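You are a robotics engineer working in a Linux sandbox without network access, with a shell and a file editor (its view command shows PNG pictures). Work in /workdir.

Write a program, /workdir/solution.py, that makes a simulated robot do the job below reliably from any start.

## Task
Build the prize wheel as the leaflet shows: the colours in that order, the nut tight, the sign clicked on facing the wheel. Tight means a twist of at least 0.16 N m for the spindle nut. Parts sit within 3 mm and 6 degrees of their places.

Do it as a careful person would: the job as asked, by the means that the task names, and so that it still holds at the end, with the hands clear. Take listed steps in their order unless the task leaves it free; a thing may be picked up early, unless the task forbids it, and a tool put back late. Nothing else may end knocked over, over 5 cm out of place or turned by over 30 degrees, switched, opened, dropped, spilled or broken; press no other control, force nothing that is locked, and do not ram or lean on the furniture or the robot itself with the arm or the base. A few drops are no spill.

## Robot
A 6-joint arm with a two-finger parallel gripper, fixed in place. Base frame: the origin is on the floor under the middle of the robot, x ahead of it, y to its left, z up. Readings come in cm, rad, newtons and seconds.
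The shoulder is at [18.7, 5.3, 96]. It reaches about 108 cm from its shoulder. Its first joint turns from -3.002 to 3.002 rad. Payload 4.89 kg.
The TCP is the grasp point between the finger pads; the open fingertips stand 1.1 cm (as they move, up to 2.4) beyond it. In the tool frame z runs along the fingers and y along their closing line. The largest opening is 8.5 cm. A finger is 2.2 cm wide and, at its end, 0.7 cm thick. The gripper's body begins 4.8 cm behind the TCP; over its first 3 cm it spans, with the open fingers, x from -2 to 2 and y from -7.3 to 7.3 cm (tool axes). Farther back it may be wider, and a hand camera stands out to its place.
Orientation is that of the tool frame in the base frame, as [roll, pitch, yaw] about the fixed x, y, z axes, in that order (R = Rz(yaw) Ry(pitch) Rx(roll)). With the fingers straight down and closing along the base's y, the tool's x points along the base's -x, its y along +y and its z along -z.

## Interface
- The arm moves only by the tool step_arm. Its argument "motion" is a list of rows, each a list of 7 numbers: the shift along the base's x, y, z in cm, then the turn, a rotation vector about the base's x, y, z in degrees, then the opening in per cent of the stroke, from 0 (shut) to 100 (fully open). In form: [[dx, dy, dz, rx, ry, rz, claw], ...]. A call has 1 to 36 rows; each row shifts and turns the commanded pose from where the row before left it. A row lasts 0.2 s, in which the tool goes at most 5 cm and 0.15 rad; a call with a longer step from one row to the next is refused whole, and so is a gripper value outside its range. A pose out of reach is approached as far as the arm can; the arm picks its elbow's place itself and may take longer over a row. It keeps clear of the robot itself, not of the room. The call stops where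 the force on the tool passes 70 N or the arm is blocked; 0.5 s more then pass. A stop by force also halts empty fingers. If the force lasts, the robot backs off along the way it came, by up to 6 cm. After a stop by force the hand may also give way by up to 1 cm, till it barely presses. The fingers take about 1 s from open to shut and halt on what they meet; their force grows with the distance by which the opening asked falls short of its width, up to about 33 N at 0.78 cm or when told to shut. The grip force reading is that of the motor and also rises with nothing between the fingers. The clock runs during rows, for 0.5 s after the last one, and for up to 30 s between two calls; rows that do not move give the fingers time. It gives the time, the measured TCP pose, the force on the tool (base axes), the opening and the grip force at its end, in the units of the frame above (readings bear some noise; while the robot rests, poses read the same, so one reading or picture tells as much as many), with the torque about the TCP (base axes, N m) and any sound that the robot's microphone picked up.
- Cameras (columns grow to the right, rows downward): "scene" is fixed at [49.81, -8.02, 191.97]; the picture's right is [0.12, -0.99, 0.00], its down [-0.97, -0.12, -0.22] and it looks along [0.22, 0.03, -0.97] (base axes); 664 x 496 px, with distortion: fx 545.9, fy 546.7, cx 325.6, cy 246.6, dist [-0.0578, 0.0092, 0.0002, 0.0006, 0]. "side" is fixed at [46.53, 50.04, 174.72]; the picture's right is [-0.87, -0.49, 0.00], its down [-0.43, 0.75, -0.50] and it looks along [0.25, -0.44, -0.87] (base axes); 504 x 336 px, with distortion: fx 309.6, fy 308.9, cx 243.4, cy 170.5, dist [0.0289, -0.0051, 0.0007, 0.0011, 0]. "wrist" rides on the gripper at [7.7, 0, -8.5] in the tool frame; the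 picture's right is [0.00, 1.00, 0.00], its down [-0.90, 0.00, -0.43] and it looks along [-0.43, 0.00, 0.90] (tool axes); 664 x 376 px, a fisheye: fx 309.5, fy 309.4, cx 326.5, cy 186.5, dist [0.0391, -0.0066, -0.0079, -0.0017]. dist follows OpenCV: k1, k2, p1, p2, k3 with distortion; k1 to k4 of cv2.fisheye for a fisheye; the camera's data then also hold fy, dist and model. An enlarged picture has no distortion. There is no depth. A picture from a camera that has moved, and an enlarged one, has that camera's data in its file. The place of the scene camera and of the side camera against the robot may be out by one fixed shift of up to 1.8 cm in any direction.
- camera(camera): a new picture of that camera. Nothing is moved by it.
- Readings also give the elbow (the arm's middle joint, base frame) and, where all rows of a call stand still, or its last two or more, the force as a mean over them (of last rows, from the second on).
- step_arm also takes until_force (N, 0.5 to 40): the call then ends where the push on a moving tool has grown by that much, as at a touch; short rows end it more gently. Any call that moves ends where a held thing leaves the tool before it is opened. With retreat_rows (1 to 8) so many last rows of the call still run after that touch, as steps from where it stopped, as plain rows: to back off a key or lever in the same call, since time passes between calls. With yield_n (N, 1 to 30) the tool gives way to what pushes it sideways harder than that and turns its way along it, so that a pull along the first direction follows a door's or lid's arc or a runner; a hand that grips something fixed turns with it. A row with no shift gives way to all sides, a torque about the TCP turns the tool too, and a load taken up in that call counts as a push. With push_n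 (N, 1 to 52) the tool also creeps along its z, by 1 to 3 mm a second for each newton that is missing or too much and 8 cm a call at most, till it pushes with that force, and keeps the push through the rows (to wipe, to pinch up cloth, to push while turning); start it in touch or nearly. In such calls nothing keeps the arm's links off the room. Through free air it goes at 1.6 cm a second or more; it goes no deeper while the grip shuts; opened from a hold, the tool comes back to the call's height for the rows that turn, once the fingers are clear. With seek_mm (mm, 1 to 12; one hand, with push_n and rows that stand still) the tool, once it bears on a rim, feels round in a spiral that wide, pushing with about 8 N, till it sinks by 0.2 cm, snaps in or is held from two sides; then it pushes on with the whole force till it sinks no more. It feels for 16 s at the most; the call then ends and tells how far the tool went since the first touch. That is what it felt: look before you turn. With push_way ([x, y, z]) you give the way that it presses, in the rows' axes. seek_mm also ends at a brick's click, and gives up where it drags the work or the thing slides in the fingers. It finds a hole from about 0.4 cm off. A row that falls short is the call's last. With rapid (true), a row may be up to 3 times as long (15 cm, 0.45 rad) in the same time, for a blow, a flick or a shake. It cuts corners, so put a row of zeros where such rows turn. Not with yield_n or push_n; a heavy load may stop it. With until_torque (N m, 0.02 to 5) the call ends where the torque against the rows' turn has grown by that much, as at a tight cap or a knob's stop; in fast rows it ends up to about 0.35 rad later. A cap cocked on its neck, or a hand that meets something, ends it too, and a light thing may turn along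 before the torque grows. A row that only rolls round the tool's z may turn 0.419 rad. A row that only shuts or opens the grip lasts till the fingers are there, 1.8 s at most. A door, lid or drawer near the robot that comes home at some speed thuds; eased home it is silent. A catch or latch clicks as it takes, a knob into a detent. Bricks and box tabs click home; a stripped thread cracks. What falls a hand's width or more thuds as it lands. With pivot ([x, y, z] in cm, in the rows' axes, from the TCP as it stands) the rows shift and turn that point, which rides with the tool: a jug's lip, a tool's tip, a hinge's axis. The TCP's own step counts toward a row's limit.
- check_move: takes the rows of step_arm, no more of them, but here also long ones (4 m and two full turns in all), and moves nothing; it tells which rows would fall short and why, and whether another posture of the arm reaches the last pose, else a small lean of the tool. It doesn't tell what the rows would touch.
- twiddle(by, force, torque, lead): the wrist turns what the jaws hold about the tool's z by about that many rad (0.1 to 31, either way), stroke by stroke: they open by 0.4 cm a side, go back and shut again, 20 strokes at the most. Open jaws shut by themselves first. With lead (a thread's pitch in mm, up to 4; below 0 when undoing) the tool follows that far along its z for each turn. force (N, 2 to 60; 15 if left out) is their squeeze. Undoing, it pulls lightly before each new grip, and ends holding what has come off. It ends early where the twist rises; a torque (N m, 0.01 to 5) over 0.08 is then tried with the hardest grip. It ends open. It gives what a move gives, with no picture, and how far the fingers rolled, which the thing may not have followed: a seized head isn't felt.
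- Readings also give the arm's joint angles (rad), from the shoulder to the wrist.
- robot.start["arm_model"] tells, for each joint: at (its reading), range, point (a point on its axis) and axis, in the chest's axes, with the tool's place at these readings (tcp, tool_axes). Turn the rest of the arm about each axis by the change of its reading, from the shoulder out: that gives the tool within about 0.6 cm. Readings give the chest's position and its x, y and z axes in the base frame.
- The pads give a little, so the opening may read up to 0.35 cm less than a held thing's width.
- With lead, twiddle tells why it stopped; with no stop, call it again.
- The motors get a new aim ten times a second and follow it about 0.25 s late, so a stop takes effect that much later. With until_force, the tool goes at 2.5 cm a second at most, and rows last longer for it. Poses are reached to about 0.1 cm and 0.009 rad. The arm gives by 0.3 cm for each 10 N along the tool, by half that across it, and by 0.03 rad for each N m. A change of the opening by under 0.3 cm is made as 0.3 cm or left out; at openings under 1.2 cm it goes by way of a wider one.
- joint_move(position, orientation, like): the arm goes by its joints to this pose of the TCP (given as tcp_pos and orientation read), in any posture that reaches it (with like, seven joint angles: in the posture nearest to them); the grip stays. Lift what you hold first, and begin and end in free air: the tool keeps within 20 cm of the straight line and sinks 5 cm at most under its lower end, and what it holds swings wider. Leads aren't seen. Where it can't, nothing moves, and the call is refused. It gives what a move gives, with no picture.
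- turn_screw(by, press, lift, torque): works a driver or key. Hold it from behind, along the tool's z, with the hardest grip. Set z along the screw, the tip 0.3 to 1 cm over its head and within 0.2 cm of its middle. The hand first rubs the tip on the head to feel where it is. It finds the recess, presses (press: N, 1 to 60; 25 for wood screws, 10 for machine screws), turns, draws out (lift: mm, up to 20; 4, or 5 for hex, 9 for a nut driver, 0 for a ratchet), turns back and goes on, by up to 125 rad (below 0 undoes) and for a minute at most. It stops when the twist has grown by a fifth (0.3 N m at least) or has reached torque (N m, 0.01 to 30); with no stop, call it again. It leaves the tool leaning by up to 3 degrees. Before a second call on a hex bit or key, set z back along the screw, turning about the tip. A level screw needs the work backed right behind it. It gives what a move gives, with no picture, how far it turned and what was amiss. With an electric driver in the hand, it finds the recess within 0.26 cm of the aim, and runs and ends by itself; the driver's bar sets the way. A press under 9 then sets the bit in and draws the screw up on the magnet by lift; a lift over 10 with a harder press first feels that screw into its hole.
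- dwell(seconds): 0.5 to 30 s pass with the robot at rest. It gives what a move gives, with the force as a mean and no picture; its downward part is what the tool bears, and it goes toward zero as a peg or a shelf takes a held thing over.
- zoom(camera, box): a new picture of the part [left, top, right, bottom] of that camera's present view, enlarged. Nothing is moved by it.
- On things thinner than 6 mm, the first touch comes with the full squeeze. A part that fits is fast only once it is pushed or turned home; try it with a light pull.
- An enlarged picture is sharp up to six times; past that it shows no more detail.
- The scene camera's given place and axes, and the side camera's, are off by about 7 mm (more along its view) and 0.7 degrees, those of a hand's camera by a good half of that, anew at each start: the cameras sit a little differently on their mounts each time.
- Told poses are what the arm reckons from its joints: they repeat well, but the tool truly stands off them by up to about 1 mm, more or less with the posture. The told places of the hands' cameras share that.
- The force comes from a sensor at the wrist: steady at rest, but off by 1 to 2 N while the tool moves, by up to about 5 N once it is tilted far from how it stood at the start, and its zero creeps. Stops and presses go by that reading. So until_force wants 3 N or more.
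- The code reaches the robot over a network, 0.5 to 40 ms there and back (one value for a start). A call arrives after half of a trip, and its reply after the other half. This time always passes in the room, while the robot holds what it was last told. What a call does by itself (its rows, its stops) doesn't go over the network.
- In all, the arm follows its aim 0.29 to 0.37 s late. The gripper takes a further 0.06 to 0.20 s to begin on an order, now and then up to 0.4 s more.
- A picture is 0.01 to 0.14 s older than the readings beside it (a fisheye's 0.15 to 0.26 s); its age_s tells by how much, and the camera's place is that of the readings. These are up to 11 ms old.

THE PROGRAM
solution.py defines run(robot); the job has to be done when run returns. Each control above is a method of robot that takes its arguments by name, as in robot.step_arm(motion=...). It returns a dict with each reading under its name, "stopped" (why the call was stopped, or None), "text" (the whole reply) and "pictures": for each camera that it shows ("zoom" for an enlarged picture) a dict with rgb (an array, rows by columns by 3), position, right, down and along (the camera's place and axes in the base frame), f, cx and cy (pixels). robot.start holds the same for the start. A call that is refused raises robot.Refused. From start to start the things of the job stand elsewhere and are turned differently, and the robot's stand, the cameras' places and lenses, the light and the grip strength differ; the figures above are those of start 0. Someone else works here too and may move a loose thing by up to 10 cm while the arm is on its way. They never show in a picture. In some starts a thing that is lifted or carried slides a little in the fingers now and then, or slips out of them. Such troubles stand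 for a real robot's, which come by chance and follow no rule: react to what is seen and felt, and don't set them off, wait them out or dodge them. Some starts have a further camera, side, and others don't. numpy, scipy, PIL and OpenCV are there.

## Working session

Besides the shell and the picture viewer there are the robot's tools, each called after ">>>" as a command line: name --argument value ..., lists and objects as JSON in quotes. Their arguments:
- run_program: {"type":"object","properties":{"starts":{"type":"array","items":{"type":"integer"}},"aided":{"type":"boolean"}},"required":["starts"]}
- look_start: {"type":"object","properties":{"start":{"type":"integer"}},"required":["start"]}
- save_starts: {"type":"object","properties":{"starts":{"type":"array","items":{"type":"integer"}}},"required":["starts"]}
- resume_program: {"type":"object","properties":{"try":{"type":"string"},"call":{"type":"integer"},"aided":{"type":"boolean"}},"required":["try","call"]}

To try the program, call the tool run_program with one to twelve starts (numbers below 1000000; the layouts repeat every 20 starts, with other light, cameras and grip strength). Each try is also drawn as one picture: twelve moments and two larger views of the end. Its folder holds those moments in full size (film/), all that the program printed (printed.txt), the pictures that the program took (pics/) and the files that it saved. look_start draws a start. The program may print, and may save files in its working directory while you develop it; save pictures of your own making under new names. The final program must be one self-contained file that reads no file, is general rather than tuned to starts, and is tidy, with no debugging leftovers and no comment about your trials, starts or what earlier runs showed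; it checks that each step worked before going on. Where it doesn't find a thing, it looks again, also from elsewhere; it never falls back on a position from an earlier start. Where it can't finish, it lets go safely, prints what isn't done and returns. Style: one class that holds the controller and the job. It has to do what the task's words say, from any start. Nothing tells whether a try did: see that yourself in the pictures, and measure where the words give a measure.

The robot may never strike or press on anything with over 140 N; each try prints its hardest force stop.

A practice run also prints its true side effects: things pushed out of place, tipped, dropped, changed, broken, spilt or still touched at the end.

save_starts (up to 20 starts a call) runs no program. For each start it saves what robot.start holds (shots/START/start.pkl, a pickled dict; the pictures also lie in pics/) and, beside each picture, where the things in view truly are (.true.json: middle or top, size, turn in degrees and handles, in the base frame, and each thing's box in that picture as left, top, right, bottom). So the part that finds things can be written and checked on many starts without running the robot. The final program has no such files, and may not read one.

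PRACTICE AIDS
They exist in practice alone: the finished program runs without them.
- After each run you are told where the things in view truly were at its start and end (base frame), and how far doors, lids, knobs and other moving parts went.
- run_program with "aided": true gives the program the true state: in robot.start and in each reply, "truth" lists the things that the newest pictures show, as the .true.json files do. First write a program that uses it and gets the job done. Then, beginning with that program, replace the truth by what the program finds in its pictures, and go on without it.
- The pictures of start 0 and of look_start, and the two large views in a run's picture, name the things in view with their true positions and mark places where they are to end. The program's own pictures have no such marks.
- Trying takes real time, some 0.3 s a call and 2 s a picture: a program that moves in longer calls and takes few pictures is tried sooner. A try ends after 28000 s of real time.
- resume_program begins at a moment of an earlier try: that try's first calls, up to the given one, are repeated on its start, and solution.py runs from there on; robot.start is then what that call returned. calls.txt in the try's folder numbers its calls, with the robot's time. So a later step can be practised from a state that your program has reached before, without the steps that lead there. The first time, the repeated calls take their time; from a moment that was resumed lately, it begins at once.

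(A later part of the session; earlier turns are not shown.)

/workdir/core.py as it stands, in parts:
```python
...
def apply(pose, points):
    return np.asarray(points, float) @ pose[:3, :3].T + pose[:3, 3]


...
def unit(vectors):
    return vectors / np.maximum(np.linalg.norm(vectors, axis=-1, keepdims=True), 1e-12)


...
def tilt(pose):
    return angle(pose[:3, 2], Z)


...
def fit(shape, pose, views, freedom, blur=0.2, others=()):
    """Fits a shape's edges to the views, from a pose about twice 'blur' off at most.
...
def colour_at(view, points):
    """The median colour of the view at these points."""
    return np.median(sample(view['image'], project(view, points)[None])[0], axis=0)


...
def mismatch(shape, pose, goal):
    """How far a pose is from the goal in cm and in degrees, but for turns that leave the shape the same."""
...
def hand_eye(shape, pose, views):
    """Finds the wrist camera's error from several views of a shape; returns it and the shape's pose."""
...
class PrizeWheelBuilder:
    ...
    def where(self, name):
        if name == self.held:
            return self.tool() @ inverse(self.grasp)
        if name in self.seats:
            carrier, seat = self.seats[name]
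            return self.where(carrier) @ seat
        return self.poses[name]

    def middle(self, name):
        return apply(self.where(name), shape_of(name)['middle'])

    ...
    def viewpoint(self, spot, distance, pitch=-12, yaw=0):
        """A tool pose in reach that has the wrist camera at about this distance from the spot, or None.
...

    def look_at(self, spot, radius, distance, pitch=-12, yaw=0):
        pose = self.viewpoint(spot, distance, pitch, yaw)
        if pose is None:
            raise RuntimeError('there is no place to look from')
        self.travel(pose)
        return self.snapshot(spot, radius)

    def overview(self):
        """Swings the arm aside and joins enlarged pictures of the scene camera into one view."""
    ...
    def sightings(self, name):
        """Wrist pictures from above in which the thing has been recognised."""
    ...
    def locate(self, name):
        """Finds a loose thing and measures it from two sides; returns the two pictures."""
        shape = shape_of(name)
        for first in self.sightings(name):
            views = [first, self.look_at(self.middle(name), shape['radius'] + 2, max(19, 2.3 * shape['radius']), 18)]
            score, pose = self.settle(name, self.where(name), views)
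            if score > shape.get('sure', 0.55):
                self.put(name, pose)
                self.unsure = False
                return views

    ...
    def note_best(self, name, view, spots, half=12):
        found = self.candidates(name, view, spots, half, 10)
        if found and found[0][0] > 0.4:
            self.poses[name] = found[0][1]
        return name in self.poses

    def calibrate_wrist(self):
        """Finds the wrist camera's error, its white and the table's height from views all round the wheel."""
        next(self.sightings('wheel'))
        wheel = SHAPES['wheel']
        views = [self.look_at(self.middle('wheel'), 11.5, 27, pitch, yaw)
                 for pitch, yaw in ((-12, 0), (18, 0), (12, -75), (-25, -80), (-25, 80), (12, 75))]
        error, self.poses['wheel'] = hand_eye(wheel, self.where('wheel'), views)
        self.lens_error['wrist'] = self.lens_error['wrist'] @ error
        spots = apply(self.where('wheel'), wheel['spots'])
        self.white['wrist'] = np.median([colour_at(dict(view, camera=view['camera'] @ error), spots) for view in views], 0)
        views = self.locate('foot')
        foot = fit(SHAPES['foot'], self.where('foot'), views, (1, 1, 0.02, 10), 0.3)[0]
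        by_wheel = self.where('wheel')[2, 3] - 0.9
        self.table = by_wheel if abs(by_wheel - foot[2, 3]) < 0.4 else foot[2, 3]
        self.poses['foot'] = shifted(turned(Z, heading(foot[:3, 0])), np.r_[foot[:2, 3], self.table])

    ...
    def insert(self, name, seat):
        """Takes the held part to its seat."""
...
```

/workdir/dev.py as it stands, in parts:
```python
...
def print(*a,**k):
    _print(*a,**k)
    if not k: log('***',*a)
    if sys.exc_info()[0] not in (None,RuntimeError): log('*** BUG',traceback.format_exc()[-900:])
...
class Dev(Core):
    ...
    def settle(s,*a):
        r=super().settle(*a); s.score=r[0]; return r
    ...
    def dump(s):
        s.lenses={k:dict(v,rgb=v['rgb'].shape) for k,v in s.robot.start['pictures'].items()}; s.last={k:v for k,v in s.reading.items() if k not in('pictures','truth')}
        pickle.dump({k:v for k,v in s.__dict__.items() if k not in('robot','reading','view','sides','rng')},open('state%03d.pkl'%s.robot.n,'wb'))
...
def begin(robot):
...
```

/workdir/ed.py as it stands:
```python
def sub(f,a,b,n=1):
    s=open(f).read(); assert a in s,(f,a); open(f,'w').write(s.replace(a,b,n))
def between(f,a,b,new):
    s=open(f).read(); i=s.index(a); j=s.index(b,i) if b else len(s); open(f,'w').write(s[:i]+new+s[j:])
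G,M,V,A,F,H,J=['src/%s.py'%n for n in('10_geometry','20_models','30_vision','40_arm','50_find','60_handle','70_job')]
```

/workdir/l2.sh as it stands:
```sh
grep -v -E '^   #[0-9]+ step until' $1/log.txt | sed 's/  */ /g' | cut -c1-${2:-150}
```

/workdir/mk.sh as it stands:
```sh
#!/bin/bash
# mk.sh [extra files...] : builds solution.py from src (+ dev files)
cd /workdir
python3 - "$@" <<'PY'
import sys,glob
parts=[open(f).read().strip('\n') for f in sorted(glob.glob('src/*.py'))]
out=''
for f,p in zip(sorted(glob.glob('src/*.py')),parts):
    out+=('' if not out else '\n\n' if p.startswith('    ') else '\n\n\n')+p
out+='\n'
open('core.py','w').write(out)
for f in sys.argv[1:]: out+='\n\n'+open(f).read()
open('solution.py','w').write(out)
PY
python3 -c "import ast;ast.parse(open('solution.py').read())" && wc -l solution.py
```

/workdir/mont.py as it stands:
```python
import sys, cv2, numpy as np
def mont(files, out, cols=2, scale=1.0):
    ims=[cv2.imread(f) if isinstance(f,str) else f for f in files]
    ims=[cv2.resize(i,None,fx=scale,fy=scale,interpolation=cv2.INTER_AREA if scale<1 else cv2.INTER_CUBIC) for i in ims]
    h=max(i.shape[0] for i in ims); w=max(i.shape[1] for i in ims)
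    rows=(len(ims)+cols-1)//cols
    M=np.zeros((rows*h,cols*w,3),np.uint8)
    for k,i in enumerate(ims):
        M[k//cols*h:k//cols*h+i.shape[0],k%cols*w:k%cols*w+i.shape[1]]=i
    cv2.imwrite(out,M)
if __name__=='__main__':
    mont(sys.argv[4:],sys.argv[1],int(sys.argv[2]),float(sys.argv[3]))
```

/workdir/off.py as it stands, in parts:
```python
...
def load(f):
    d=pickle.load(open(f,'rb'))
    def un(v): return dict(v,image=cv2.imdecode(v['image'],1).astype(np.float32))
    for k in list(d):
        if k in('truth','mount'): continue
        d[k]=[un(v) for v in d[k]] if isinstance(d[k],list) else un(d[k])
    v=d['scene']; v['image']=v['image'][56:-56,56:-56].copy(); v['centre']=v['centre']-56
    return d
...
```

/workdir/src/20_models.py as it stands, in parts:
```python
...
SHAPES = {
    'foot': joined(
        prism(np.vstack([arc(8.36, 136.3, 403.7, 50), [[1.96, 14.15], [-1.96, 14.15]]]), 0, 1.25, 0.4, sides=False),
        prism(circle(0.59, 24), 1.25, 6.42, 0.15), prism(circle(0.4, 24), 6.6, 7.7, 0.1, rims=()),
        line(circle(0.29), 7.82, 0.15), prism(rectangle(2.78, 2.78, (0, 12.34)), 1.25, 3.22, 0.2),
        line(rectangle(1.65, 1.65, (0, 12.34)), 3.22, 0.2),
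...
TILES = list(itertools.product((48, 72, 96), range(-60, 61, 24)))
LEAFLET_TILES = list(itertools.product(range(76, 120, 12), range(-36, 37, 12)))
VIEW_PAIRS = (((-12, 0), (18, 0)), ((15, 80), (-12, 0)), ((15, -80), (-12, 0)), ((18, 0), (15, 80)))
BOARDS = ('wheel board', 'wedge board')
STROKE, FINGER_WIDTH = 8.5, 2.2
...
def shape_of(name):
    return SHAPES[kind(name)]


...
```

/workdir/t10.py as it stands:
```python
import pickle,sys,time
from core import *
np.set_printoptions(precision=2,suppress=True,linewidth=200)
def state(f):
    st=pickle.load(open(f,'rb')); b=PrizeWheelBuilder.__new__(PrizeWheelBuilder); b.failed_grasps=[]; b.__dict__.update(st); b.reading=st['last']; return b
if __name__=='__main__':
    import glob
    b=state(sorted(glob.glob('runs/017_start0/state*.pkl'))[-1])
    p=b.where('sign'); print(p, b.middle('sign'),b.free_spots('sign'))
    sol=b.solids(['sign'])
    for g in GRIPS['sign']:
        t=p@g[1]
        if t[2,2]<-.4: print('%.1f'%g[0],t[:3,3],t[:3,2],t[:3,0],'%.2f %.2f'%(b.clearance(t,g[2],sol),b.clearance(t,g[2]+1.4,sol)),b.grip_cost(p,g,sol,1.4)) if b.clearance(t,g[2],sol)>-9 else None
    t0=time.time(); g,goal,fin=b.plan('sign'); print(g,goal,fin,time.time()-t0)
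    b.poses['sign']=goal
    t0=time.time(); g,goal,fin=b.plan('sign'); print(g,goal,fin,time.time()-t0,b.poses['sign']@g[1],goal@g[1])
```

View /workdir/a.jpg

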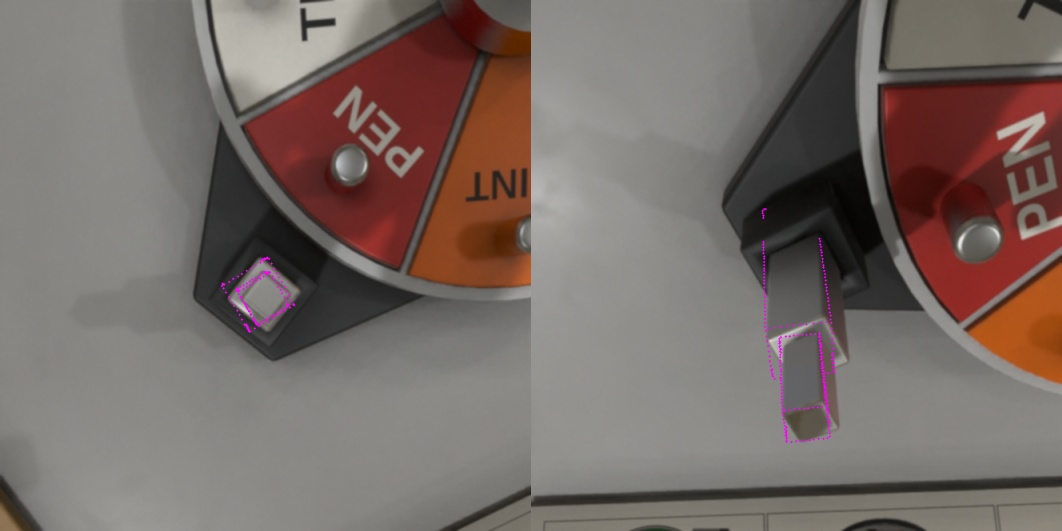

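```bash
cd /workdir && cat > /tmp/e.py <<'E'
import sys; sys.path.insert(0,'/workdir')
from ed import *
sub(F,"""        shape = shape_of(name)
        for first in self.sightings(name):
            views = [first, self.look_at(self.middle(name), shape['radius'] + 2, max(19, 2.3 * shape['radius']), 18)]
            score, pose = self.settle(name, self.where(name), views)
""","""        shape, expected = shape_of(name), [self.where(name)] if name in self.poses else []
        for first in self.sightings(name):
            views = [first, self.look_at(self.middle(name), shape['radius'] + 2, max(19, 2.3 * shape['radius']), 18)]
            starts = [self.where(name)] + [pose for pose in expected if mismatch(shape, pose, self.where(name))[0] < 2]
            score, pose = max((self.settle(name, start, views) for start in starts), key=lambda entry: entry[0])
""")
sub(A,"""    def look_at(self, spot, radius, distance, pitch=-12, yaw=0):
        pose = self.viewpoint(spot, distance, pitch, yaw)
""","""    def look_at(self, spot, radius, distance, pitch=-12, yaw=0, aside=0):
        \"\"\"Moves the wrist camera to face the spot, or a point aside of it, and takes a picture of the spot.\"\"\"
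        pose = self.viewpoint(spot + aside * unit(np.cross(Z, spot - self.shoulder)), distance, pitch, yaw)
""")
sub(F,"""        views = [self.look_at(self.middle('wheel'), 11.5, 27, pitch, yaw)
                 for pitch, yaw in ((-12, 0), (18, 0), (12, -75), (-25, -80), (-25, 80), (12, 75))]
""","""        views = [self.look_at(self.middle('wheel'), 11.5, 27, *side) for side in CALIBRATION_VIEWS]
""")
sub(M,"BOARDS = (","CALIBRATION_VIEWS = ((-12, 0, 0), (-12, 0, -15), (-12, 0, 15), (18, 0, 0), (12, -75, 0), (-25, -80, 0), (-25, 80, 0),\n                     (12, 75, 0))\nBOARDS = (")
E
python3 /tmp/e.py; cat > e24.py <<'E'
def run(robot):
    b=begin(robot); real=hand_eye; keep={}
    def spy(shape,pose,views):
        keep.update(pose=pose,views=[dict(v,image=v['image'].astype(np.uint8)) for v in views]); return real(shape,pose,views)
    globals()['hand_eye']=spy
    b.poses,view={},b.overview(); b.note_best('wheel',view,TILES)
    view['white'] = b.white['scene'] = colour_at(view, apply(b.where('wheel'), SHAPES['wheel']['spots']))
    b.note_best('foot',view,TILES); b.note_best('leaflet', view, LEAFLET_TILES, 6.5); b.calibrate_wrist()
    extra=[]
    for side in ((-12,0,16),(-12,0,-16),(-12,80,12),(-12,-80,12),(20,0,0)):
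        v=b.look_at(b.where('foot')[:3,3]+2*Z,12,25,*side); extra.append(dict(v,image=v['image'].astype(np.uint8)))
    pickle.dump(dict(keep,extra=extra,mount=b.mount,foot=b.where('foot'),truth=b.robot.truth,error=b.lens_error['wrist']),open('cal.pkl','wb'))
E
./mk.sh dev.py e24.py
```

```text
1736 solution.py
```

>>> run_program --starts '[44,48,50]' --aided true

```text
start 44: the program ran to its end; ended at 89 s after 43 calls; force stops 0; side effects: none; picture: runs/039_start44/film.png
truly, at the start (base frame, cm): prize wheel foot middle [62.9, 1.9, 78.9], turned 1.0 degrees; bearing collar middle [46.4, 9.8, 75.8], turned -87.0 degrees; spinning wheel middle [58.3, 29.7, 77.4], turned -90.0 degrees; red prize wedge middle [54.7, -33.7, 77.3], turned -82.0 degrees; white prize wedge middle [67.8, -17.4, 77.1], turned 179.0 degrees; blue prize wedge middle [40.7, -11.6, 76.4], turned 49.0 degrees; yellow prize wedge middle [65.1, -38.8, 77.3], turned -87.0 degrees; green prize wedge middle [44.0, -51.5, 76.4], turned -84.0 degrees; pink prize wedge middle [64.7, -30.9, 77.3], turned -87.0 degrees; black prize wedge middle [54.2, -23.5, 77.3], turned -87.0 degrees; orange prize wedge middle [42.5, -25.8, 77.3], turned -2.0 degrees; hub cover middle [42.7, 42.1, 76.9], turned -55.0 degrees; pointer post middle [47.0, 21.4, 80.2], turned -90.0 degrees; pointer arrow middle [44.4, -38.4, 76.5], turned -120.0 degrees; spindle nut middle [50.1, -5.6, 75.7], turned 10.0 degrees; prize wheel sign middle [66.0, 43.8, 76.3], turned -179.0 degrees
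truly, at the end (base frame, cm): prize wheel foot middle [62.9, 1.9, 78.9], turned 1.0 degrees; bearing collar middle [46.4, 9.8, 75.8], turned -87.0 degrees; spinning wheel middle [58.3, 29.7, 77.4], turned -90.0 degrees; red prize wedge middle [54.7, -33.7, 77.3], turned -82.0 degrees; white prize wedge middle [67.8, -17.4, 77.1], turned 179.0 degrees; blue prize wedge middle [40.7, -11.6, 76.4], turned 49.0 degrees; yellow prize wedge middle [65.1, -38.8, 77.3], turned -87.0 degrees; green prize wedge middle [44.0, -51.5, 76.4], turned -84.0 degrees; pink prize wedge middle [64.7, -30.9, 77.3], turned -87.0 degrees; black prize wedge middle [54.2, -23.5, 77.3], turned -87.0 degrees; orange prize wedge middle [42.5, -25.8, 77.3], turned -2.0 degrees; hub cover middle [42.7, 42.1, 76.9], turned -55.0 degrees; pointer post middle [47.0, 21.4, 80.2], turned -90.0 degrees; pointer arrow middle [44.4, -38.4, 76.5], turned -120.0 degrees; spindle nut middle [50.1, -5.6, 75.7], turned 10.0 degrees; prize wheel sign middle [66.0, 43.8, 76.3], turned -179.0 degrees

start 48: the program ran to its end; ended at 89 s after 43 calls; force stops 0; side effects: none; picture: runs/039_start48/film.png
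truly, at the start (base frame, cm): prize wheel foot middle [70.1, -14.4, 78.9], turned -20.0 degrees; bearing collar middle [62.6, 35.2, 75.8], turned 27.0 degrees; spinning wheel middle [68.3, 14.7, 77.4], turned -90.0 degrees; red prize wedge middle [63.4, -51.5, 77.3], turned -13.0 degrees; white prize wedge middle [74.9, -34.1, 77.3], turned 164.0 degrees; blue prize wedge middle [53.4, -64.4, 76.4], turned -32.0 degrees; yellow prize wedge middle [75.2, -55.4, 77.3], turned -94.0 degrees; green prize wedge middle [53.1, -37.6, 77.3], turned -104.0 degrees; pink prize wedge middle [72.9, -45.6, 77.3], turned -89.0 degrees; black prize wedge middle [62.7, -37.9, 77.3], turned -89.0 degrees; orange prize wedge middle [51.3, -18.5, 76.4], turned -111.0 degrees; hub cover middle [52.0, 0.3, 76.0], turned 155.0 degrees; pointer post middle [57.0, 6.4, 80.2], turned -90.0 degrees; pointer arrow middle [51.5, -55.6, 76.5], turned 82.0 degrees; spindle nut middle [48.8, -6.7, 75.7], turned 141.0 degrees; prize wheel sign middle [86.7, 22.5, 76.0], turned -117.0 degrees
truly, at the end (base frame, cm): prize wheel foot middle [70.1, -14.4, 78.9], turned -20.0 degrees; bearing collar middle [62.6, 35.2, 75.8], turned 27.0 degrees; spinning wheel middle [68.3, 14.7, 77.4], turned -90.0 degrees; red prize wedge middle [63.4, -51.5, 77.3], turned -13.0 degrees; white prize wedge middle [74.9, -34.1, 77.3], turned 164.0 degrees; blue prize wedge middle [53.4, -64.4, 76.4], turned -32.0 degrees; yellow prize wedge middle [75.2, -55.4, 77.3], turned -94.0 degrees; green prize wedge middle [53.1, -37.6, 77.3], turned -104.0 degrees; pink prize wedge middle [72.9, -45.6, 77.3], turned -89.0 degrees; black prize wedge middle [62.7, -37.9, 77.3], turned -89.0 degrees; orange prize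 wedge middle [51.3, -18.5, 76.4], turned -111.0 degrees; hub cover middle [52.0, 0.3, 76.0], turned 155.0 degrees; pointer post middle [57.0, 6.4, 80.2], turned -90.0 degrees; pointer arrow middle [51.5, -55.6, 76.5], turned 82.0 degrees; spindle nut middle [48.8, -6.7, 75.7], turned 141.0 degrees; prize wheel sign middle [86.7, 22.5, 76.0], turned -117.0 degrees

start 50: the program ran to its end; ended at 88 s after 43 calls; force stops 0; side effects: none; picture: runs/039_start50/film.png
truly, at the start (base frame, cm): prize wheel foot middle [66.2, -3.9, 78.9], turned -89.0 degrees; bearing collar middle [60.2, 45.8, 75.8], turned 166.0 degrees; spinning wheel middle [63.3, 24.7, 77.4], turned -90.0 degrees; red prize wedge middle [60.2, -36.2, 77.3], turned -90.0 degrees; white prize wedge middle [89.5, -36.3, 76.4], turned 108.0 degrees; blue prize wedge middle [50.2, -36.2, 77.3], turned -90.0 degrees; yellow prize wedge middle [70.2, -44.1, 77.3], turned -90.0 degrees; green prize wedge middle [60.2, -44.1, 77.3], turned -90.0 degrees; pink prize wedge middle [70.2, -36.2, 77.3], turned -90.0 degrees; black prize wedge middle [47.3, 1.4, 76.4], turned -108.0 degrees; orange prize wedge middle [47.3, -15.7, 76.4], turned 62.0 degrees; hub cover middle [45.9, 12.3, 76.5], turned -15.0 degrees; pointer post middle [52.0, 16.4, 80.2], turned -90.0 degrees; pointer arrow middle [59.7, -55.1, 75.6], turned 62.0 degrees; spindle nut middle [61.4, 40.9, 75.7], turned 178.0 degrees; prize wheel sign middle [81.4, 36.0, 76.0], turned 49.0 degrees
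truly, at the end (base frame, cm): prize wheel foot middle [66.2, -3.9, 78.9], turned -89.0 degrees; bearing collar middle [60.2, 45.8, 75.8], turned 166.0 degrees; spinning wheel middle [63.3, 24.7, 77.4], turned -90.0 degrees; red prize wedge middle [60.2, -36.2, 77.3], turned -90.0 degrees; white prize wedge middle [89.5, -36.3, 76.4], turned 108.0 degrees; blue prize wedge middle [50.2, -36.2, 77.3], turned -90.0 degrees; yellow prize wedge middle [70.2, -44.1, 77.3], turned -90.0 degrees; green prize wedge middle [60.2, -44.1, 77.3], turned -90.0 degrees; pink prize wedge middle [70.2, -36.2, 77.3], turned -90.0 degrees; black prize wedge middle [47.3, 1.4, 76.4], turned -108.0 degrees; orange prize wedge middle [47.3, -15.7, 76.4], turned 62.0 degrees; hub cover middle [45.9, 12.3, 76.5], turned -15.0 degrees; pointer post middle [52.0, 16.4, 80.2], turned -90.0 degrees; pointer arrow middle [59.7, -55.1, 75.6], turned 62.0 degrees; spindle nut middle [61.4, 40.9, 75.7], turned 178.0 degrees; prize wheel sign middle [81.4, 36.0, 76.0], turned 49.0 degrees
```

```bash
cd /workdir && cat > t31.py <<'E'
from t10 import *
for k in (44,48,50):
    d=pickle.load(open('runs/039_start%d/cal.pkl'%k,'rb')); V=[dict(v,image=v['image'].astype(np.float32)) for v in d['views']]; X_=[dict(v,image=v['image'].astype(np.float32)) for v in d['extra']]
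    print('start',k,d['truth']['wheel']['centre'],d['truth']['foot']['centre'])
    for tag,idx in (('old',[0,3,4,5,6,7]),('new',range(8))):
        e,p=hand_eye(SHAPES['wheel'],d['pose'],[V[i] for i in idx])
        print(tag,e[:3,3],np.degrees(Rotation.from_matrix(e[:3,:3]).as_rotvec()),'wheel',apply(p,SHAPES['wheel']['middle']),'%.2f'%tilt(p))
        out=[]
        for v in V:
            q=fit(SHAPES['wheel'],p,[dict(v,camera=v['camera']@e)],(.3,.002,.02,3),.15); out.append((q[0]-p)[:2,3])
        print('   res',np.array(out).T.round(2).tolist()); out=[]
        for v in X_:
            q=fit(SHAPES['foot'],d['foot'],[dict(v,camera=v['tool']@d['mount']@e)],(.3,.002,.02,3),.2); out.append(apply(q[0],SHAPES['foot']['middle'])[:2]-d['truth']['foot']['centre'][:2])
        print('   foot',np.array(out).T.round(2).tolist())
E
python3 t31.py
```

```text
start 44 [58.3, 29.7, 77.4] [62.9, 1.9, 78.9]
old [0.08 0.18 0.32] [ 0.11 -0.09  0.69] wheel [58.3  29.56 77.32] 0.41
   res [[0.04, 0.17, -0.09, -0.01, 0.02, 0.01, 0.01, 0.02], [-0.02, 0.07, -0.12, -0.01, -0.01, 0.01, -0.01, 0.01]]
   foot [[-0.17, 0.15, -0.17, -0.12, -0.14], [-0.15, -0.23, 0.14, -0.1, -0.11]]
new [0.02 0.09 0.32] [-0.08  0.18  0.13] wheel [58.31 29.56 77.33] 0.14
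   res [[0.02, 0.01, 0.03, -0.02, 0.01, -0.0, -0.01, 0.0], [-0.01, -0.01, -0.03, -0.0, -0.01, 0.01, -0.01, 0.0]]
   foot [[-0.03, -0.06, -0.07, -0.04, -0.07], [-0.12, -0.22, 0.1, -0.1, -0.11]]
start 48 [68.3, 14.7, 77.4] [70.1, -14.4, 78.9]
old [-0.06 -0.2   0.92] [ 0.22  0.2  -0.04] wheel [68.35 14.7  77.34] 0.05
   res [[-0.02, 0.01, -0.02, -0.01, 0.02, 0.0, 0.03, -0.01], [-0.0, 0.0, 0.04, -0.0, 0.0, -0.01, 0.0, 0.01]]
   foot [[0.06, -0.02, 0.14, 0.02, -0.02], [0.07, -0.1, 0.32, 0.07, 0.0]]
new [-0.05 -0.2   0.92] [ 0.22  0.19 -0.07] wheel [68.34 14.7  77.34] 0.04
   res [[-0.02, 0.0, -0.01, -0.01, 0.02, 0.0, 0.03, -0.01], [-0.01, -0.01, 0.04, -0.01, 0.0, -0.01, 0.0, 0.01]]
   foot [[0.07, -0.03, 0.14, 0.03, -0.03], [0.06, -0.1, 0.32, 0.07, 0.0]]
start 50 [63.3, 24.7, 77.4] [66.2, -3.9, 78.9]
old [-0.17  0.29  0.02] [-0.11 -0.37  0.69] wheel [63.33 24.7  77.36] 0.17
   res [[0.01, 0.03, -0.03, -0.03, 0.02, -0.01, 0.05, -0.01], [-0.02, -0.02, -0.07, 0.02, 0.0, -0.0, -0.01, 0.0]]
   foot [[0.01, 0.06, 0.03, 0.01, -0.02], [0.06, -0.04, 0.1, 0.08, 0.06]]
new [-0.15  0.34  0.02] [-0.01 -0.38  0.59] wheel [63.33 24.69 77.35] 0.27
   res [[0.01, 0.01, 0.0, -0.03, 0.03, -0.0, 0.05, -0.01], [-0.02, -0.02, -0.06, 0.02, 0.01, 0.0, -0.01, 0.01]]
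   foot [[0.04, 0.03, 0.04, 0.04, 0.01], [0.05, -0.03, 0.1, 0.08, 0.07]]
```

```bash
cd /workdir; cat drop.py; grep -h "slipped\|left the tool" runs/0[23][0-9]_start*/log.txt | grep -B1 -v DROP | grep "left the tool" | cut -c1-60 | wc -l; for f in $(grep -l "slipped" runs/02[0-9]_start*/log.txt runs/032*/log.txt runs/038*/log.txt); do grep -q DROP $f || (echo -n "$f: "; grep -B1 "slipped" $f | grep -o "p \[[^]]*\]\|the [a-z]* has" | tr '\n' ' '; echo); done
```

```text
import random
DROPPED=set(); CHANCE=globals().get('CHANCE',1.0)
_travel=Dev.travel
def travel(s,goal,rest=3):
    n=s.held
    if not hasattr(s,'rng'): s.rng=random.Random(int(1000*abs(s.robot.start['pictures']['scene']['position'][0])))
    if n and n not in DROPPED:
        DROPPED.add(n)
        if s.rng.random()<(CHANCE*.35 if n in WEDGES else CHANCE):
            path=s.route(goal)
            if path:
                k=max(1,int(len(path)*s.rng.random()**.6)); s.move(path[:k],rest=0)
                log('*** DROP',n,s.middle(n).round(1),'%d/%d'%(k,len(path)))
                s.robot.step_arm(motion=[[0,0,0,0,0,0,min(100,100*(s.width+1)/8.5)]])
                s.note(s.robot.step_arm(motion=[[0,0,0,0,0,0,0]]))
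                log('*** not dropped')
    return _travel(s,goal,rest)
Dev.travel=travel
20
runs/020_start2/log.txt: p [ 75.42 -29.83  81.79] the pink has p [ 70.25 -17.88  88.77] the pink has 
runs/021_start13/log.txt: p [ 71.45 -21.4   83.35] the blue has 
runs/023_start13/log.txt: p [ 63.01 -20.9   82.26] the sign has 
runs/023_start3/log.txt: p [ 50.61 -35.12  81.84] the green has 
runs/023_start6/log.txt: p [80.04 10.82 85.58] the cover has 
runs/032_start20/log.txt: p [ 76.18 -16.05  84.95] the black has 
runs/032_start34/log.txt: p [64.02 52.51 81.02] the collar has 
runs/032_start35/log.txt: p [ 59.26 -33.16  81.02] the arrow has 
runs/032_start36/log.txt: p [ 84.95 -15.12  84.15] the white has p [ 83.62 -10.3   85.31] the white has 
runs/038_start44/log.txt: p [62.84 -0.96 86.34] the collar has 
runs/038_start50/log.txt: p [68.81 12.59 82.13] the wheel has 
```

```bash
cd /workdir && ./mk.sh dev.py drop.py
```

```text
1742 solution.py
```

>>> run_program --starts '[51,53,55,62]' --aided true

```text
start 51: the program ran to its end; ended at 1601 s after 583 calls; force stops 0; side effects: none; picture: runs/040_start51/film.png
truly, at the start (base frame, cm): prize wheel foot middle [75.9, -2.9, 78.9], turned -160.0 degrees; bearing collar middle [70.0, 47.6, 75.8], turned -143.0 degrees; spinning wheel middle [72.6, 24.8, 77.4], turned -90.0 degrees; red prize wedge middle [70.2, -36.2, 77.3], turned -90.0 degrees; white prize wedge middle [83.8, -24.2, 77.3], turned -145.0 degrees; blue prize wedge middle [60.2, -36.2, 77.3], turned -90.0 degrees; yellow prize wedge middle [81.4, -47.2, 77.3], turned 71.0 degrees; green prize wedge middle [67.8, -55.5, 76.4], turned 83.0 degrees; pink prize wedge middle [79.3, -34.4, 77.3], turned -2.0 degrees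; black prize wedge middle [70.7, -24.2, 77.3], turned -94.0 degrees; orange prize wedge middle [56.2, -24.6, 77.3], turned -75.0 degrees; hub cover middle [54.2, 16.2, 76.7], turned 61.0 degrees; pointer post middle [61.3, 16.5, 80.2], turned -90.0 degrees; pointer arrow middle [56.9, -56.4, 75.6], turned 145.0 degrees; spindle nut middle [60.3, 3.2, 75.7], turned -74.0 degrees; prize wheel sign middle [93.0, 32.6, 76.0], turned -156.0 degrees
truly, at the end (base frame, cm): prize wheel foot middle [75.9, -2.9, 78.9], turned -160.0 degrees; bearing collar middle [74.9, -0.2, 77.0], turned -83.0 degrees; spinning wheel middle [74.8, -0.1, 79.3], turned 156.0 degrees; red prize wedge middle [76.9, -5.5, 79.8], turned -159.0 degrees; white prize wedge middle [72.6, -5.2, 79.8], turned 156.0 degrees; blue prize wedge middle [69.5, -2.2, 79.8], turned 111.0 degrees; yellow prize wedge middle [69.7, 2.2, 79.8], turned 66.0 degrees; green prize wedge middle [72.9, 5.2, 79.8], turned 21.0 degrees; pink prize wedge middle [77.2, 5.0, 79.8], turned -24.0 degrees; black prize wedge middle [80.2, 1.9, 79.8], turned -69.0 degrees; orange prize wedge middle [80.1, -2.5, 79.8], turned -114.0 degrees; hub cover middle [74.9, -0.2, 80.4], turned -36.0 degrees; pointer post middle [79.2, -11.8, 80.5], turned -69.0 degrees; pointer arrow middle [80.4, -20.1, 76.0], turned -61.0 degrees; spindle nut middle [74.9, -0.1, 82.4], turned 140.0 degrees; prize wheel sign middle [93.0, 32.6, 76.0], turned -156.0 degrees
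Setback: the collar has slipped out of the fingers.
Setback: the wheel has slipped out of the fingers.
Setback: the cover has slipped out of the fingers.
Setback: the nut has slipped out of the fingers.
Setback: the post has slipped out of the fingers.
Setback: the arrow has slipped out of the fingers.
Setback: there is no way to grip the arrow.
Setback: there is no way to grip the arrow.
Setback: there is no way to grip the arrow.
Setback: there is no way to grip the arrow.
Setback: there is no way to grip the arrow.
Setback: there is no way to grip the arrow.
Setback: there is no way to grip the arrow.
Setback: there is no way to grip the arrow.
Setback: there is no way to grip the arrow.
Setback: there is no way to grip the arrow.
Setback: there is no way to grip the arrow.
Setback: there is no way to grip the arrow.
Setback: there is no way to grip the arrow.
Not done: not fitted: arrow, sign.

start 53: the program ran to its end; ended at 4169 s after 1638 calls; force stops 0; side effects: prize wheel nut on the floor; picture: runs/040_start53/film.png
truly, at the start (base frame, cm): prize wheel foot middle [72.7, 7.2, 78.9], turned -107.0 degrees; bearing collar middle [56.6, 51.4, 75.8], turned 158.0 degrees; spinning wheel middle [73.3, 34.7, 77.4], turned -90.0 degrees; red prize wedge middle [70.2, -26.2, 77.3], turned -90.0 degrees; white prize wedge middle [80.2, -18.3, 77.3], turned -90.0 degrees; blue prize wedge middle [71.5, -35.0, 77.3], turned -79.0 degrees; yellow prize wedge middle [81.7, -9.7, 76.4], turned -88.0 degrees; green prize wedge middle [63.8, -47.3, 76.4], turned -27.0 degrees; pink prize wedge middle [83.5, -29.2, 77.3], turned 103.0 degrees; black prize wedge middle [70.2, -18.3, 77.3], turned -90.0 degrees; orange prize wedge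 middle [57.0, -11.5, 76.8], turned 125.0 degrees; hub cover middle [55.1, 15.2, 76.0], turned 4.0 degrees; pointer post middle [62.0, 26.4, 80.2], turned -90.0 degrees; pointer arrow middle [55.4, -31.3, 76.5], turned -57.0 degrees; spindle nut middle [53.9, 34.3, 76.3], turned -96.0 degrees; prize wheel sign middle [90.0, 43.2, 76.0], turned -3.0 degrees
truly, at the end (base frame, cm): prize wheel foot middle [72.7, 7.2, 78.9], turned -107.0 degrees; bearing collar middle [70.0, 8.0, 77.0], turned -8.0 degrees; spinning wheel middle [70.0, 8.0, 79.3], turned -107.0 degrees; red prize wedge middle [75.5, 6.4, 79.8], turned -107.0 degrees; white prize wedge middle [72.7, 3.0, 79.8], turned -152.0 degrees; blue prize wedge middle [68.4, 2.7, 79.8], turned 163.0 degrees; yellow prize wedge middle [65.0, 5.4, 79.8], turned 118.0 degrees; green prize wedge middle [64.6, 9.7, 79.8], turned 73.0 degrees; pink prize wedge middle [67.3, 13.0, 79.8], turned 28.0 degrees; black prize wedge middle [71.7, 13.5, 79.8], turned -17.0 degrees; orange prize wedge middle [75.0, 10.7, 79.8], turned -62.0 degrees; hub cover middle [69.9, 8.1, 80.4], turned -19.0 degrees; pointer post middle [62.0, 26.4, 80.2], turned -90.0 degrees; pointer arrow middle [55.4, -31.3, 76.5], turned -57.0 degrees; spindle nut middle [-75.7, 85.6, 0.7], turned 172.0 degrees; prize wheel sign middle [90.0, 43.2, 76.0], turned -3.0 degrees
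Setback: the collar has slipped out of the fingers.
Setback: the wheel has slipped out of the fingers.
Setback: the orange has slipped out of the fingers.
Setback: the cover has slipped out of the fingers.
Setback: the nut has slipped out of the fingers.
Setback: the nut is not to be found.
Setback: the nut is not to be found.
Setback: the nut is not to be found.
Setback: the nut is not to be found.
Setback: the nut is not to be found.
Setback: the nut is not to be found.
Setback: the nut is not to be found.
Setback: the nut is not to be found.
Setback: there is no way to grip the nut.
Setback: the nut is not to be found.
Setback: there is no way to grip the nut.
Setback: the nut is not to be found.
Setback: the nut is not to be found.
Not done: not fitted: nut, post, arrow, sign.

start 55: the program ran to its end; ended at 1612 s after 693 calls; force stops 0; side effects: none; picture: runs/040_start55/film.png
truly, at the start (base frame, cm): prize wheel foot middle [69.6, -0.1, 78.9], turned -85.0 degrees; bearing collar middle [65.6, 13.0, 75.8], turned -98.0 degrees; spinning wheel middle [65.3, 29.0, 77.4], turned -90.0 degrees; red prize wedge middle [65.2, -31.2, 77.3], turned -90.0 degrees; white prize wedge middle [89.2, -40.0, 76.4], turned -163.0 degrees; blue prize wedge middle [55.8, -50.7, 76.4], turned -84.0 degrees; yellow prize wedge middle [75.2, -39.1, 77.3], turned -90.0 degrees; green prize wedge middle [65.2, -39.1, 77.3], turned -90.0 degrees; pink prize wedge middle [75.2, -31.2, 77.3], turned -90.0 degrees; black prize wedge middle [63.5, -17.2, 76.9], turned -139.0 degrees; orange prize wedge middle [51.0, -23.4, 77.3], turned -145.0 degrees; hub cover middle [62.4, 49.9, 76.0], turned 42.0 degrees; pointer post middle [53.9, 20.8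, 80.2], turned -90.0 degrees; pointer arrow middle [58.1, -35.8, 76.5], turned -15.0 degrees; spindle nut middle [50.6, 6.3, 75.7], turned -13.0 degrees; prize wheel sign middle [85.8, 38.6, 76.0], turned -78.0 degrees
truly, at the end (base frame, cm): prize wheel foot middle [69.6, -0.1, 78.9], turned -85.0 degrees; bearing collar middle [66.7, -0.4, 77.0], turned -108.0 degrees; spinning wheel middle [66.7, -0.4, 79.3], turned -46.0 degrees; red prize wedge middle [72.4, -0.5, 79.8], turned -90.0 degrees; white prize wedge middle [70.7, -4.5, 79.8], turned -135.0 degrees; blue prize wedge middle [66.7, -6.0, 79.8], turned 179.0 degrees; yellow prize wedge middle [62.7, -4.4, 79.8], turned 134.0 degrees; green prize wedge middle [61.0, -0.4, 79.8], turned 90.0 degrees; pink prize wedge middle [62.8, 3.7, 79.8], turned 45.0 degrees; black prize wedge middle [66.8, 5.3, 79.8], turned -1.0 degrees; orange prize wedge middle [70.8, 3.6, 79.8], turned -46.0 degrees; hub cover middle [66.8, -0.5, 80.9], turned 134.0 degrees; pointer post middle [53.9, 20.8, 80.2], turned -90.0 degrees; pointer arrow middle [58.1, -35.8, 76.5], turned -15.0 degrees; spindle nut middle [61.4, 1.5, 79.9], turned -23.0 degrees; prize wheel sign middle [85.8, 38.6, 76.0], turned -78.0 degrees
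Setback: the collar has slipped out of the fingers.
Setback: the wheel has slipped out of the fingers.
Setback: the blue has slipped out of the fingers.
Setback: the green has slipped out of the fingers.
Setback: the pink has slipped out of the fingers.
Setback: the black has slipped out of the fingers.
Setback: the orange has slipped out of the fingers.
Setback: the cover has slipped out of the fingers.
Setback: the nut has slipped out of the fingers.
Setback: the fingers did not get round the nut.
Setback: the fingers did not get round the nut.
Setback: the fingers did not get round the nut.
Setback: the fingers did not get round the nut.
Setback: the fingers did not get round the nut.
Setback: the fingers did not get round the nut.
Setback: the fingers did not get round the nut.
Setback: the fingers did not get round the nut.
Setback: the fingers did not get round the nut.
Setback: the fingers did not get round the nut.
Setback: the fingers did not get round the nut.
Setback: the fingers did not get round the nut.
Setback: the fingers did not get round the nut.
Not done: not fitted: nut, post, arrow, sign.

start 62: the program ran to its end; ended at 1795 s after 675 calls; force stops 0; side effects: none; picture: runs/040_start62/film.png
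truly, at the start (base frame, cm): prize wheel foot middle [70.0, 0.1, 78.9], turned -79.0 degrees; bearing collar middle [52.4, 13.3, 75.8], turned 0.0 degrees; spinning wheel middle [68.3, 29.7, 77.4], turned -90.0 degrees; red prize wedge middle [63.1, -29.9, 77.3], turned -90.0 degrees; white prize wedge middle [74.6, -17.7, 77.3], turned -11.0 degrees; blue prize wedge middle [51.2, -36.0, 77.3], turned 93.0 degrees; yellow prize wedge middle [81.6, -39.6, 76.7], turned 6.0 degrees; green prize wedge middle [63.2, -37.8, 77.3], turned -90.0 degrees; pink prize wedge middle [73.1, -29.8, 77.3], turned -90.0 degrees; black prize wedge middle [50.4, -6.4, 76.4], turned -131.0 degrees; orange prize wedge middle [52.9, -19.1, 77.3], turned 101.0 degrees; hub cover middle [52.1, 5.6, 76.0], turned 17.0 degrees; pointer post middle [57.0, 21.4, 80.2], turned -90.0 degrees; pointer arrow middle [62.9, -48.5, 75.6], turned 79.0 degrees; spindle nut middle [62.0, 52.5, 75.7], turned -46.0 degrees; prize wheel sign middle [78.7, 39.5, 78.9], turned -90.0 degrees
truly, at the end (base frame, cm): prize wheel foot middle [70.0, 0.1, 78.9], turned -79.0 degrees; bearing collar middle [67.2, -0.5, 77.0], turned 17.0 degrees; spinning wheel middle [67.2, -0.5, 79.3], turned -81.0 degrees; red prize wedge middle [72.8, 0.4, 79.8], turned -81.0 degrees; white prize wedge middle [71.8, -3.9, 79.8], turned -126.0 degrees; blue prize wedge middle [68.0, -6.1, 79.8], turned -171.0 degrees; yellow prize wedge middle [63.9, -5.1, 79.8], turned 144.0 degrees; green prize wedge middle [61.7, -1.3, 79.8], turned 99.0 degrees; pink prize wedge middle [62.7, 2.8, 79.8], turned 54.0 degrees; black prize wedge middle [66.3, 5.1, 79.8], turned 8.0 degrees; orange prize wedge middle [70.6, 4.1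, 79.8], turned -35.0 degrees; hub cover middle [67.2, -0.5, 80.4], turned 59.0 degrees; pointer post middle [79.3, 1.8, 80.5], turned 11.0 degrees; pointer arrow middle [77.4, 1.4, 82.8], turned -79.0 degrees; spindle nut middle [67.2, -0.5, 82.4], turned -49.0 degrees; prize wheel sign middle [79.3, 1.8, 86.4], turned -79.0 degrees
Setback: the collar has slipped out of the fingers.
Setback: the collar has slipped out of the fingers.
Setback: the wheel has slipped out of the fingers.
Setback: the wheel has slipped out of the fingers.
Setback: the blue has slipped out of the fingers.
Setback: the yellow has slipped out of the fingers.
Setback: the green has slipped out of the fingers.
Setback: the cover has slipped out of the fingers.
Setback: the cover has slipped out of the fingers.
Setback: the nut has slipped out of the fingers.
Setback: the post has slipped out of the fingers.
Setback: the arrow has slipped out of the fingers.
Setback: the sign has slipped out of the fingers.
The prize wheel is built.
```

```bash
cd /workdir; bash l2.sh runs/040_start51 | sed -n '/DROP arrow/,+8p'; bash l2.sh runs/040_start53 | grep -A4 "DROP nut"; bash l2.sh runs/040_start55 | sed -n '/DROP cover/,+42p' | cut -c1-135; ls runs/040_start51/*loc_arrow* runs/040_start55/*nut* | head -8
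```

```text
*** DROP arrow [ 78.5 -19. 85.6] 22/25
 #452 step p [ 79.09 -20.97 87.69] f [-0.6 0.2 -0.1] gap 3.4 | heard: thud
*** Setback: the arrow has slipped out of the fingers.
#454 step arrow t=1136
 #458 hunt arrow True err [-4.76 12.84 3.22] tilt 149.9/90 14s
 #464 recognise arrow False [ 78.49 -19.03 75.59] 12 err [-1.91 1.07 -0.41] tilt 0.1/90
 #468 hunt arrow True err [ 0.07 0.02 -0.13] tilt 89.3/90 14s
 #472 located arrow 0.87 [ 80.5 -20.1 76. ] err [ 0.07 0.01 -0.04] tilt 89.7/90 
*** Setback: there is no way to grip the arrow.
*** DROP nut [54.5 27.7 78.9] 4/27
 #362 step p [53.22 28.28 80.84] f [0.1 0.2 0. ] gap 3.67 | heard: thud
 #363 step p [53.22 28.28 80.84] f [ 0.2 0. -0.1] gap 0.0 | heard: thud
*** Setback: the nut has slipped out of the fingers.
#364 step nut t=784
*** DROP cover [68.2 5.2 85.4] 22/26
*** Setback: the cover has slipped out of the fingers.
#406 step cover t=964
 #410 hunt cover True err [ 0.02 0.07 -0.1 ] tilt 0.1/180 11s
 #414 located cover 0.85 [71.2 0.5 80.2] err [ 0.02 0.07 -0.05] tilt 0.1/180 
 #422 load cover [0.81 0.83] moved [ 0. 0.01 -0. ] [0.4 0.1 0.1] err [-0.01 0.01 -0.04] tilt 0.3/180
 #423 track foot True [0.83] moved [ 0.01 0.03 -0. ] [-0. 0. 8.1] err [-0.03 -0.03 -0.11] tilt 0.0/0
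 #427 step push_n=10 seek_mm=3 p [66.72 -0.42 83.25] f [1.2 0. 0.5] gap 4.99 | the tool went since the first touch: [-0.08, -0.04, 0.01
 #429 step push_n=10 seek_mm=3 p [66.79 -0.34 83.25] f [ 0. -1.8 1. ] gap 4.99 | the tool went since the first touch: [0.07, 0.09, 0.01
 #430 step push_n=10 seek_mm=3 p [66.81 -0.34 83.26] f [-0.6 -1.1 3.4] gap 4.99 | the tool went since the first touch: [0.02, 0.0, 0.01
 #430 pushed cover False short 1.40
 #432 aim-tool [0.06 0.01 0.15] [0. 0. 0.] 1
#432 step cover t=1042
 #436 located cover 0.76 [66.7 -0.4 81.8] err [-0.01 -0.02 -0.04] tilt 179.9/180 aside 0.02 above 1.41 turn 179.9
 seat cover [0.44 0.78] before [ 0.02 1.41 179.89] after [ 0.02 1.41 179.89]
 plan cover False price 2.96 width 5.00 tool tilt 24 -> 66 59.6s [52.66 36.85 78.34]
 #444 load cover [0.53 0.86] moved [ 0.01 0.09 -0.04] [-0. 0.2 0.3] err [-0.01 0.02 -0.01] tilt 89.9/90
#448 step cover t=1100
 #452 located cover 0.81 [51.9 36.1 78.3] err [-0.06 -0. -0.05] tilt 89.9/90 
 plan cover True price 1.44 width 5.00 tool tilt 54 -> 36 0.5s [66.69 -0.4 79.35]
 #460 load cover [0.8 0.98] moved [ 0.03 0.02 -0.02] [-0. 0. 0.1] err [-0.05 0. -0. ] tilt 0.2/0
 #461 track foot True [0.85] moved [-0.01 0. -0. ] [ 0. -0. -0.] err [-0.04 -0.03 -0.11] tilt 0.0/0
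 #463 pushed cover True short 0.04
#465 step cover t=1133
 #469 located cover 0.96 [66.7 -0.4 80.4] err [ 0. -0.01 -0. ] tilt 0.1/0 aside 0.03 above 0.06 turn 0.1
 seat cover [0.96 0.97] before [0.03 0.06 0.14] after [0.04 0.04 0.07]
#469 step nut t=1138
 #473 located nut 0.96 [50.6 6.3 75.7] err [-0.05 -0.01 0. ] tilt 0.2/0 
*** DROP nut [61.7 2. 85. ] 7/12
*** Setback: the nut has slipped out of the fingers.
#483 step nut t=1162
 #487 hunt nut True err [-0.07 -0.01 -0.01] tilt 1.0/0 6s
 #491 located nut 0.91 [61.7 2. 79.8] err [ 0.01 0.02 -0.07] tilt 2.8/0 
*** Setback: the fingers did not get round the nut.
#499 step nut t=1191
 #503 hunt nut True err [-0.01 0.01 0.03] tilt 0.8/0 6s
 #507 located nut 0.95 [61.6 1.8 79.9] err [0.02 0.05 0. ] tilt 1.5/0 
*** Setback: the fingers did not get round the nut.
#515 step nut t=1226
 #519 hunt nut True err [-0.05 0.03 -0.05] tilt 0.7/0 6s
 #523 located nut 0.90 [61.5 1.7 79.9] err [ 0. 0.06 -0.02] tilt 3.5/0 
*** Setback: the fingers did not get round the nut.
#531 step nut t=1263
runs/040_start51/d444_loc_arrow.jpg
runs/040_start51/d472_loc_arrow.jpg
runs/040_start51/d481_loc_arrow.jpg
runs/040_start51/d490_loc_arrow.jpg
runs/040_start51/d499_loc_arrow.jpg
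runs/040_start51/d508_loc_arrow.jpg
runs/040_start51/d517_loc_arrow.jpg
runs/040_start51/d526_loc_arrow.jpg
```

```bash
cd /workdir && sed -n '/^#483/,/^#515/p' runs/040_start55/log.txt | cut -c1-170; ls runs/040_start55/d49*; python3 mont.py v/m.jpg 3 0.6 runs/040_start51/d472_loc_arrow.jpg runs/040_start55/d491_loc_nut.jpg runs/040_start55/d49*refit* runs/040_start55/d423_track_foot.jpg runs/040_start55/d414_loc_cover.jpg runs/040_start55/d422_load_cover.jpg
```

```text
#483 step nut t=1162
  #487 hunt nut True err [-0.07 -0.01 -0.01] tilt 1.0/0 6s
  #491 located nut 0.91 [61.7  2.  79.8] err [ 0.01  0.02 -0.07] tilt 2.8/0 
   #495 step until_force=6 p [61.66  2.02 83.02] f [0.7 0.1 0.2] gap 4.11 | stopped in row 8: force
*** Setback: the fingers did not get round the nut.
#499 step nut t=1191
  #503 hunt nut True err [-0.01  0.01  0.03] tilt 0.8/0 6s
  #507 located nut 0.95 [61.6  1.8 79.9] err [0.02 0.05 0.  ] tilt 1.5/0 
   #511 step until_force=6 p [61.66  1.85 82.95] f [ 0.7  0.1 -0.2] gap 4.11 | stopped in row 8: force
*** Setback: the fingers did not get round the nut.
#515 step nut t=1226
runs/040_start55/d491_loc_nut.jpg
runs/040_start55/d494_refit_nut.jpg
```

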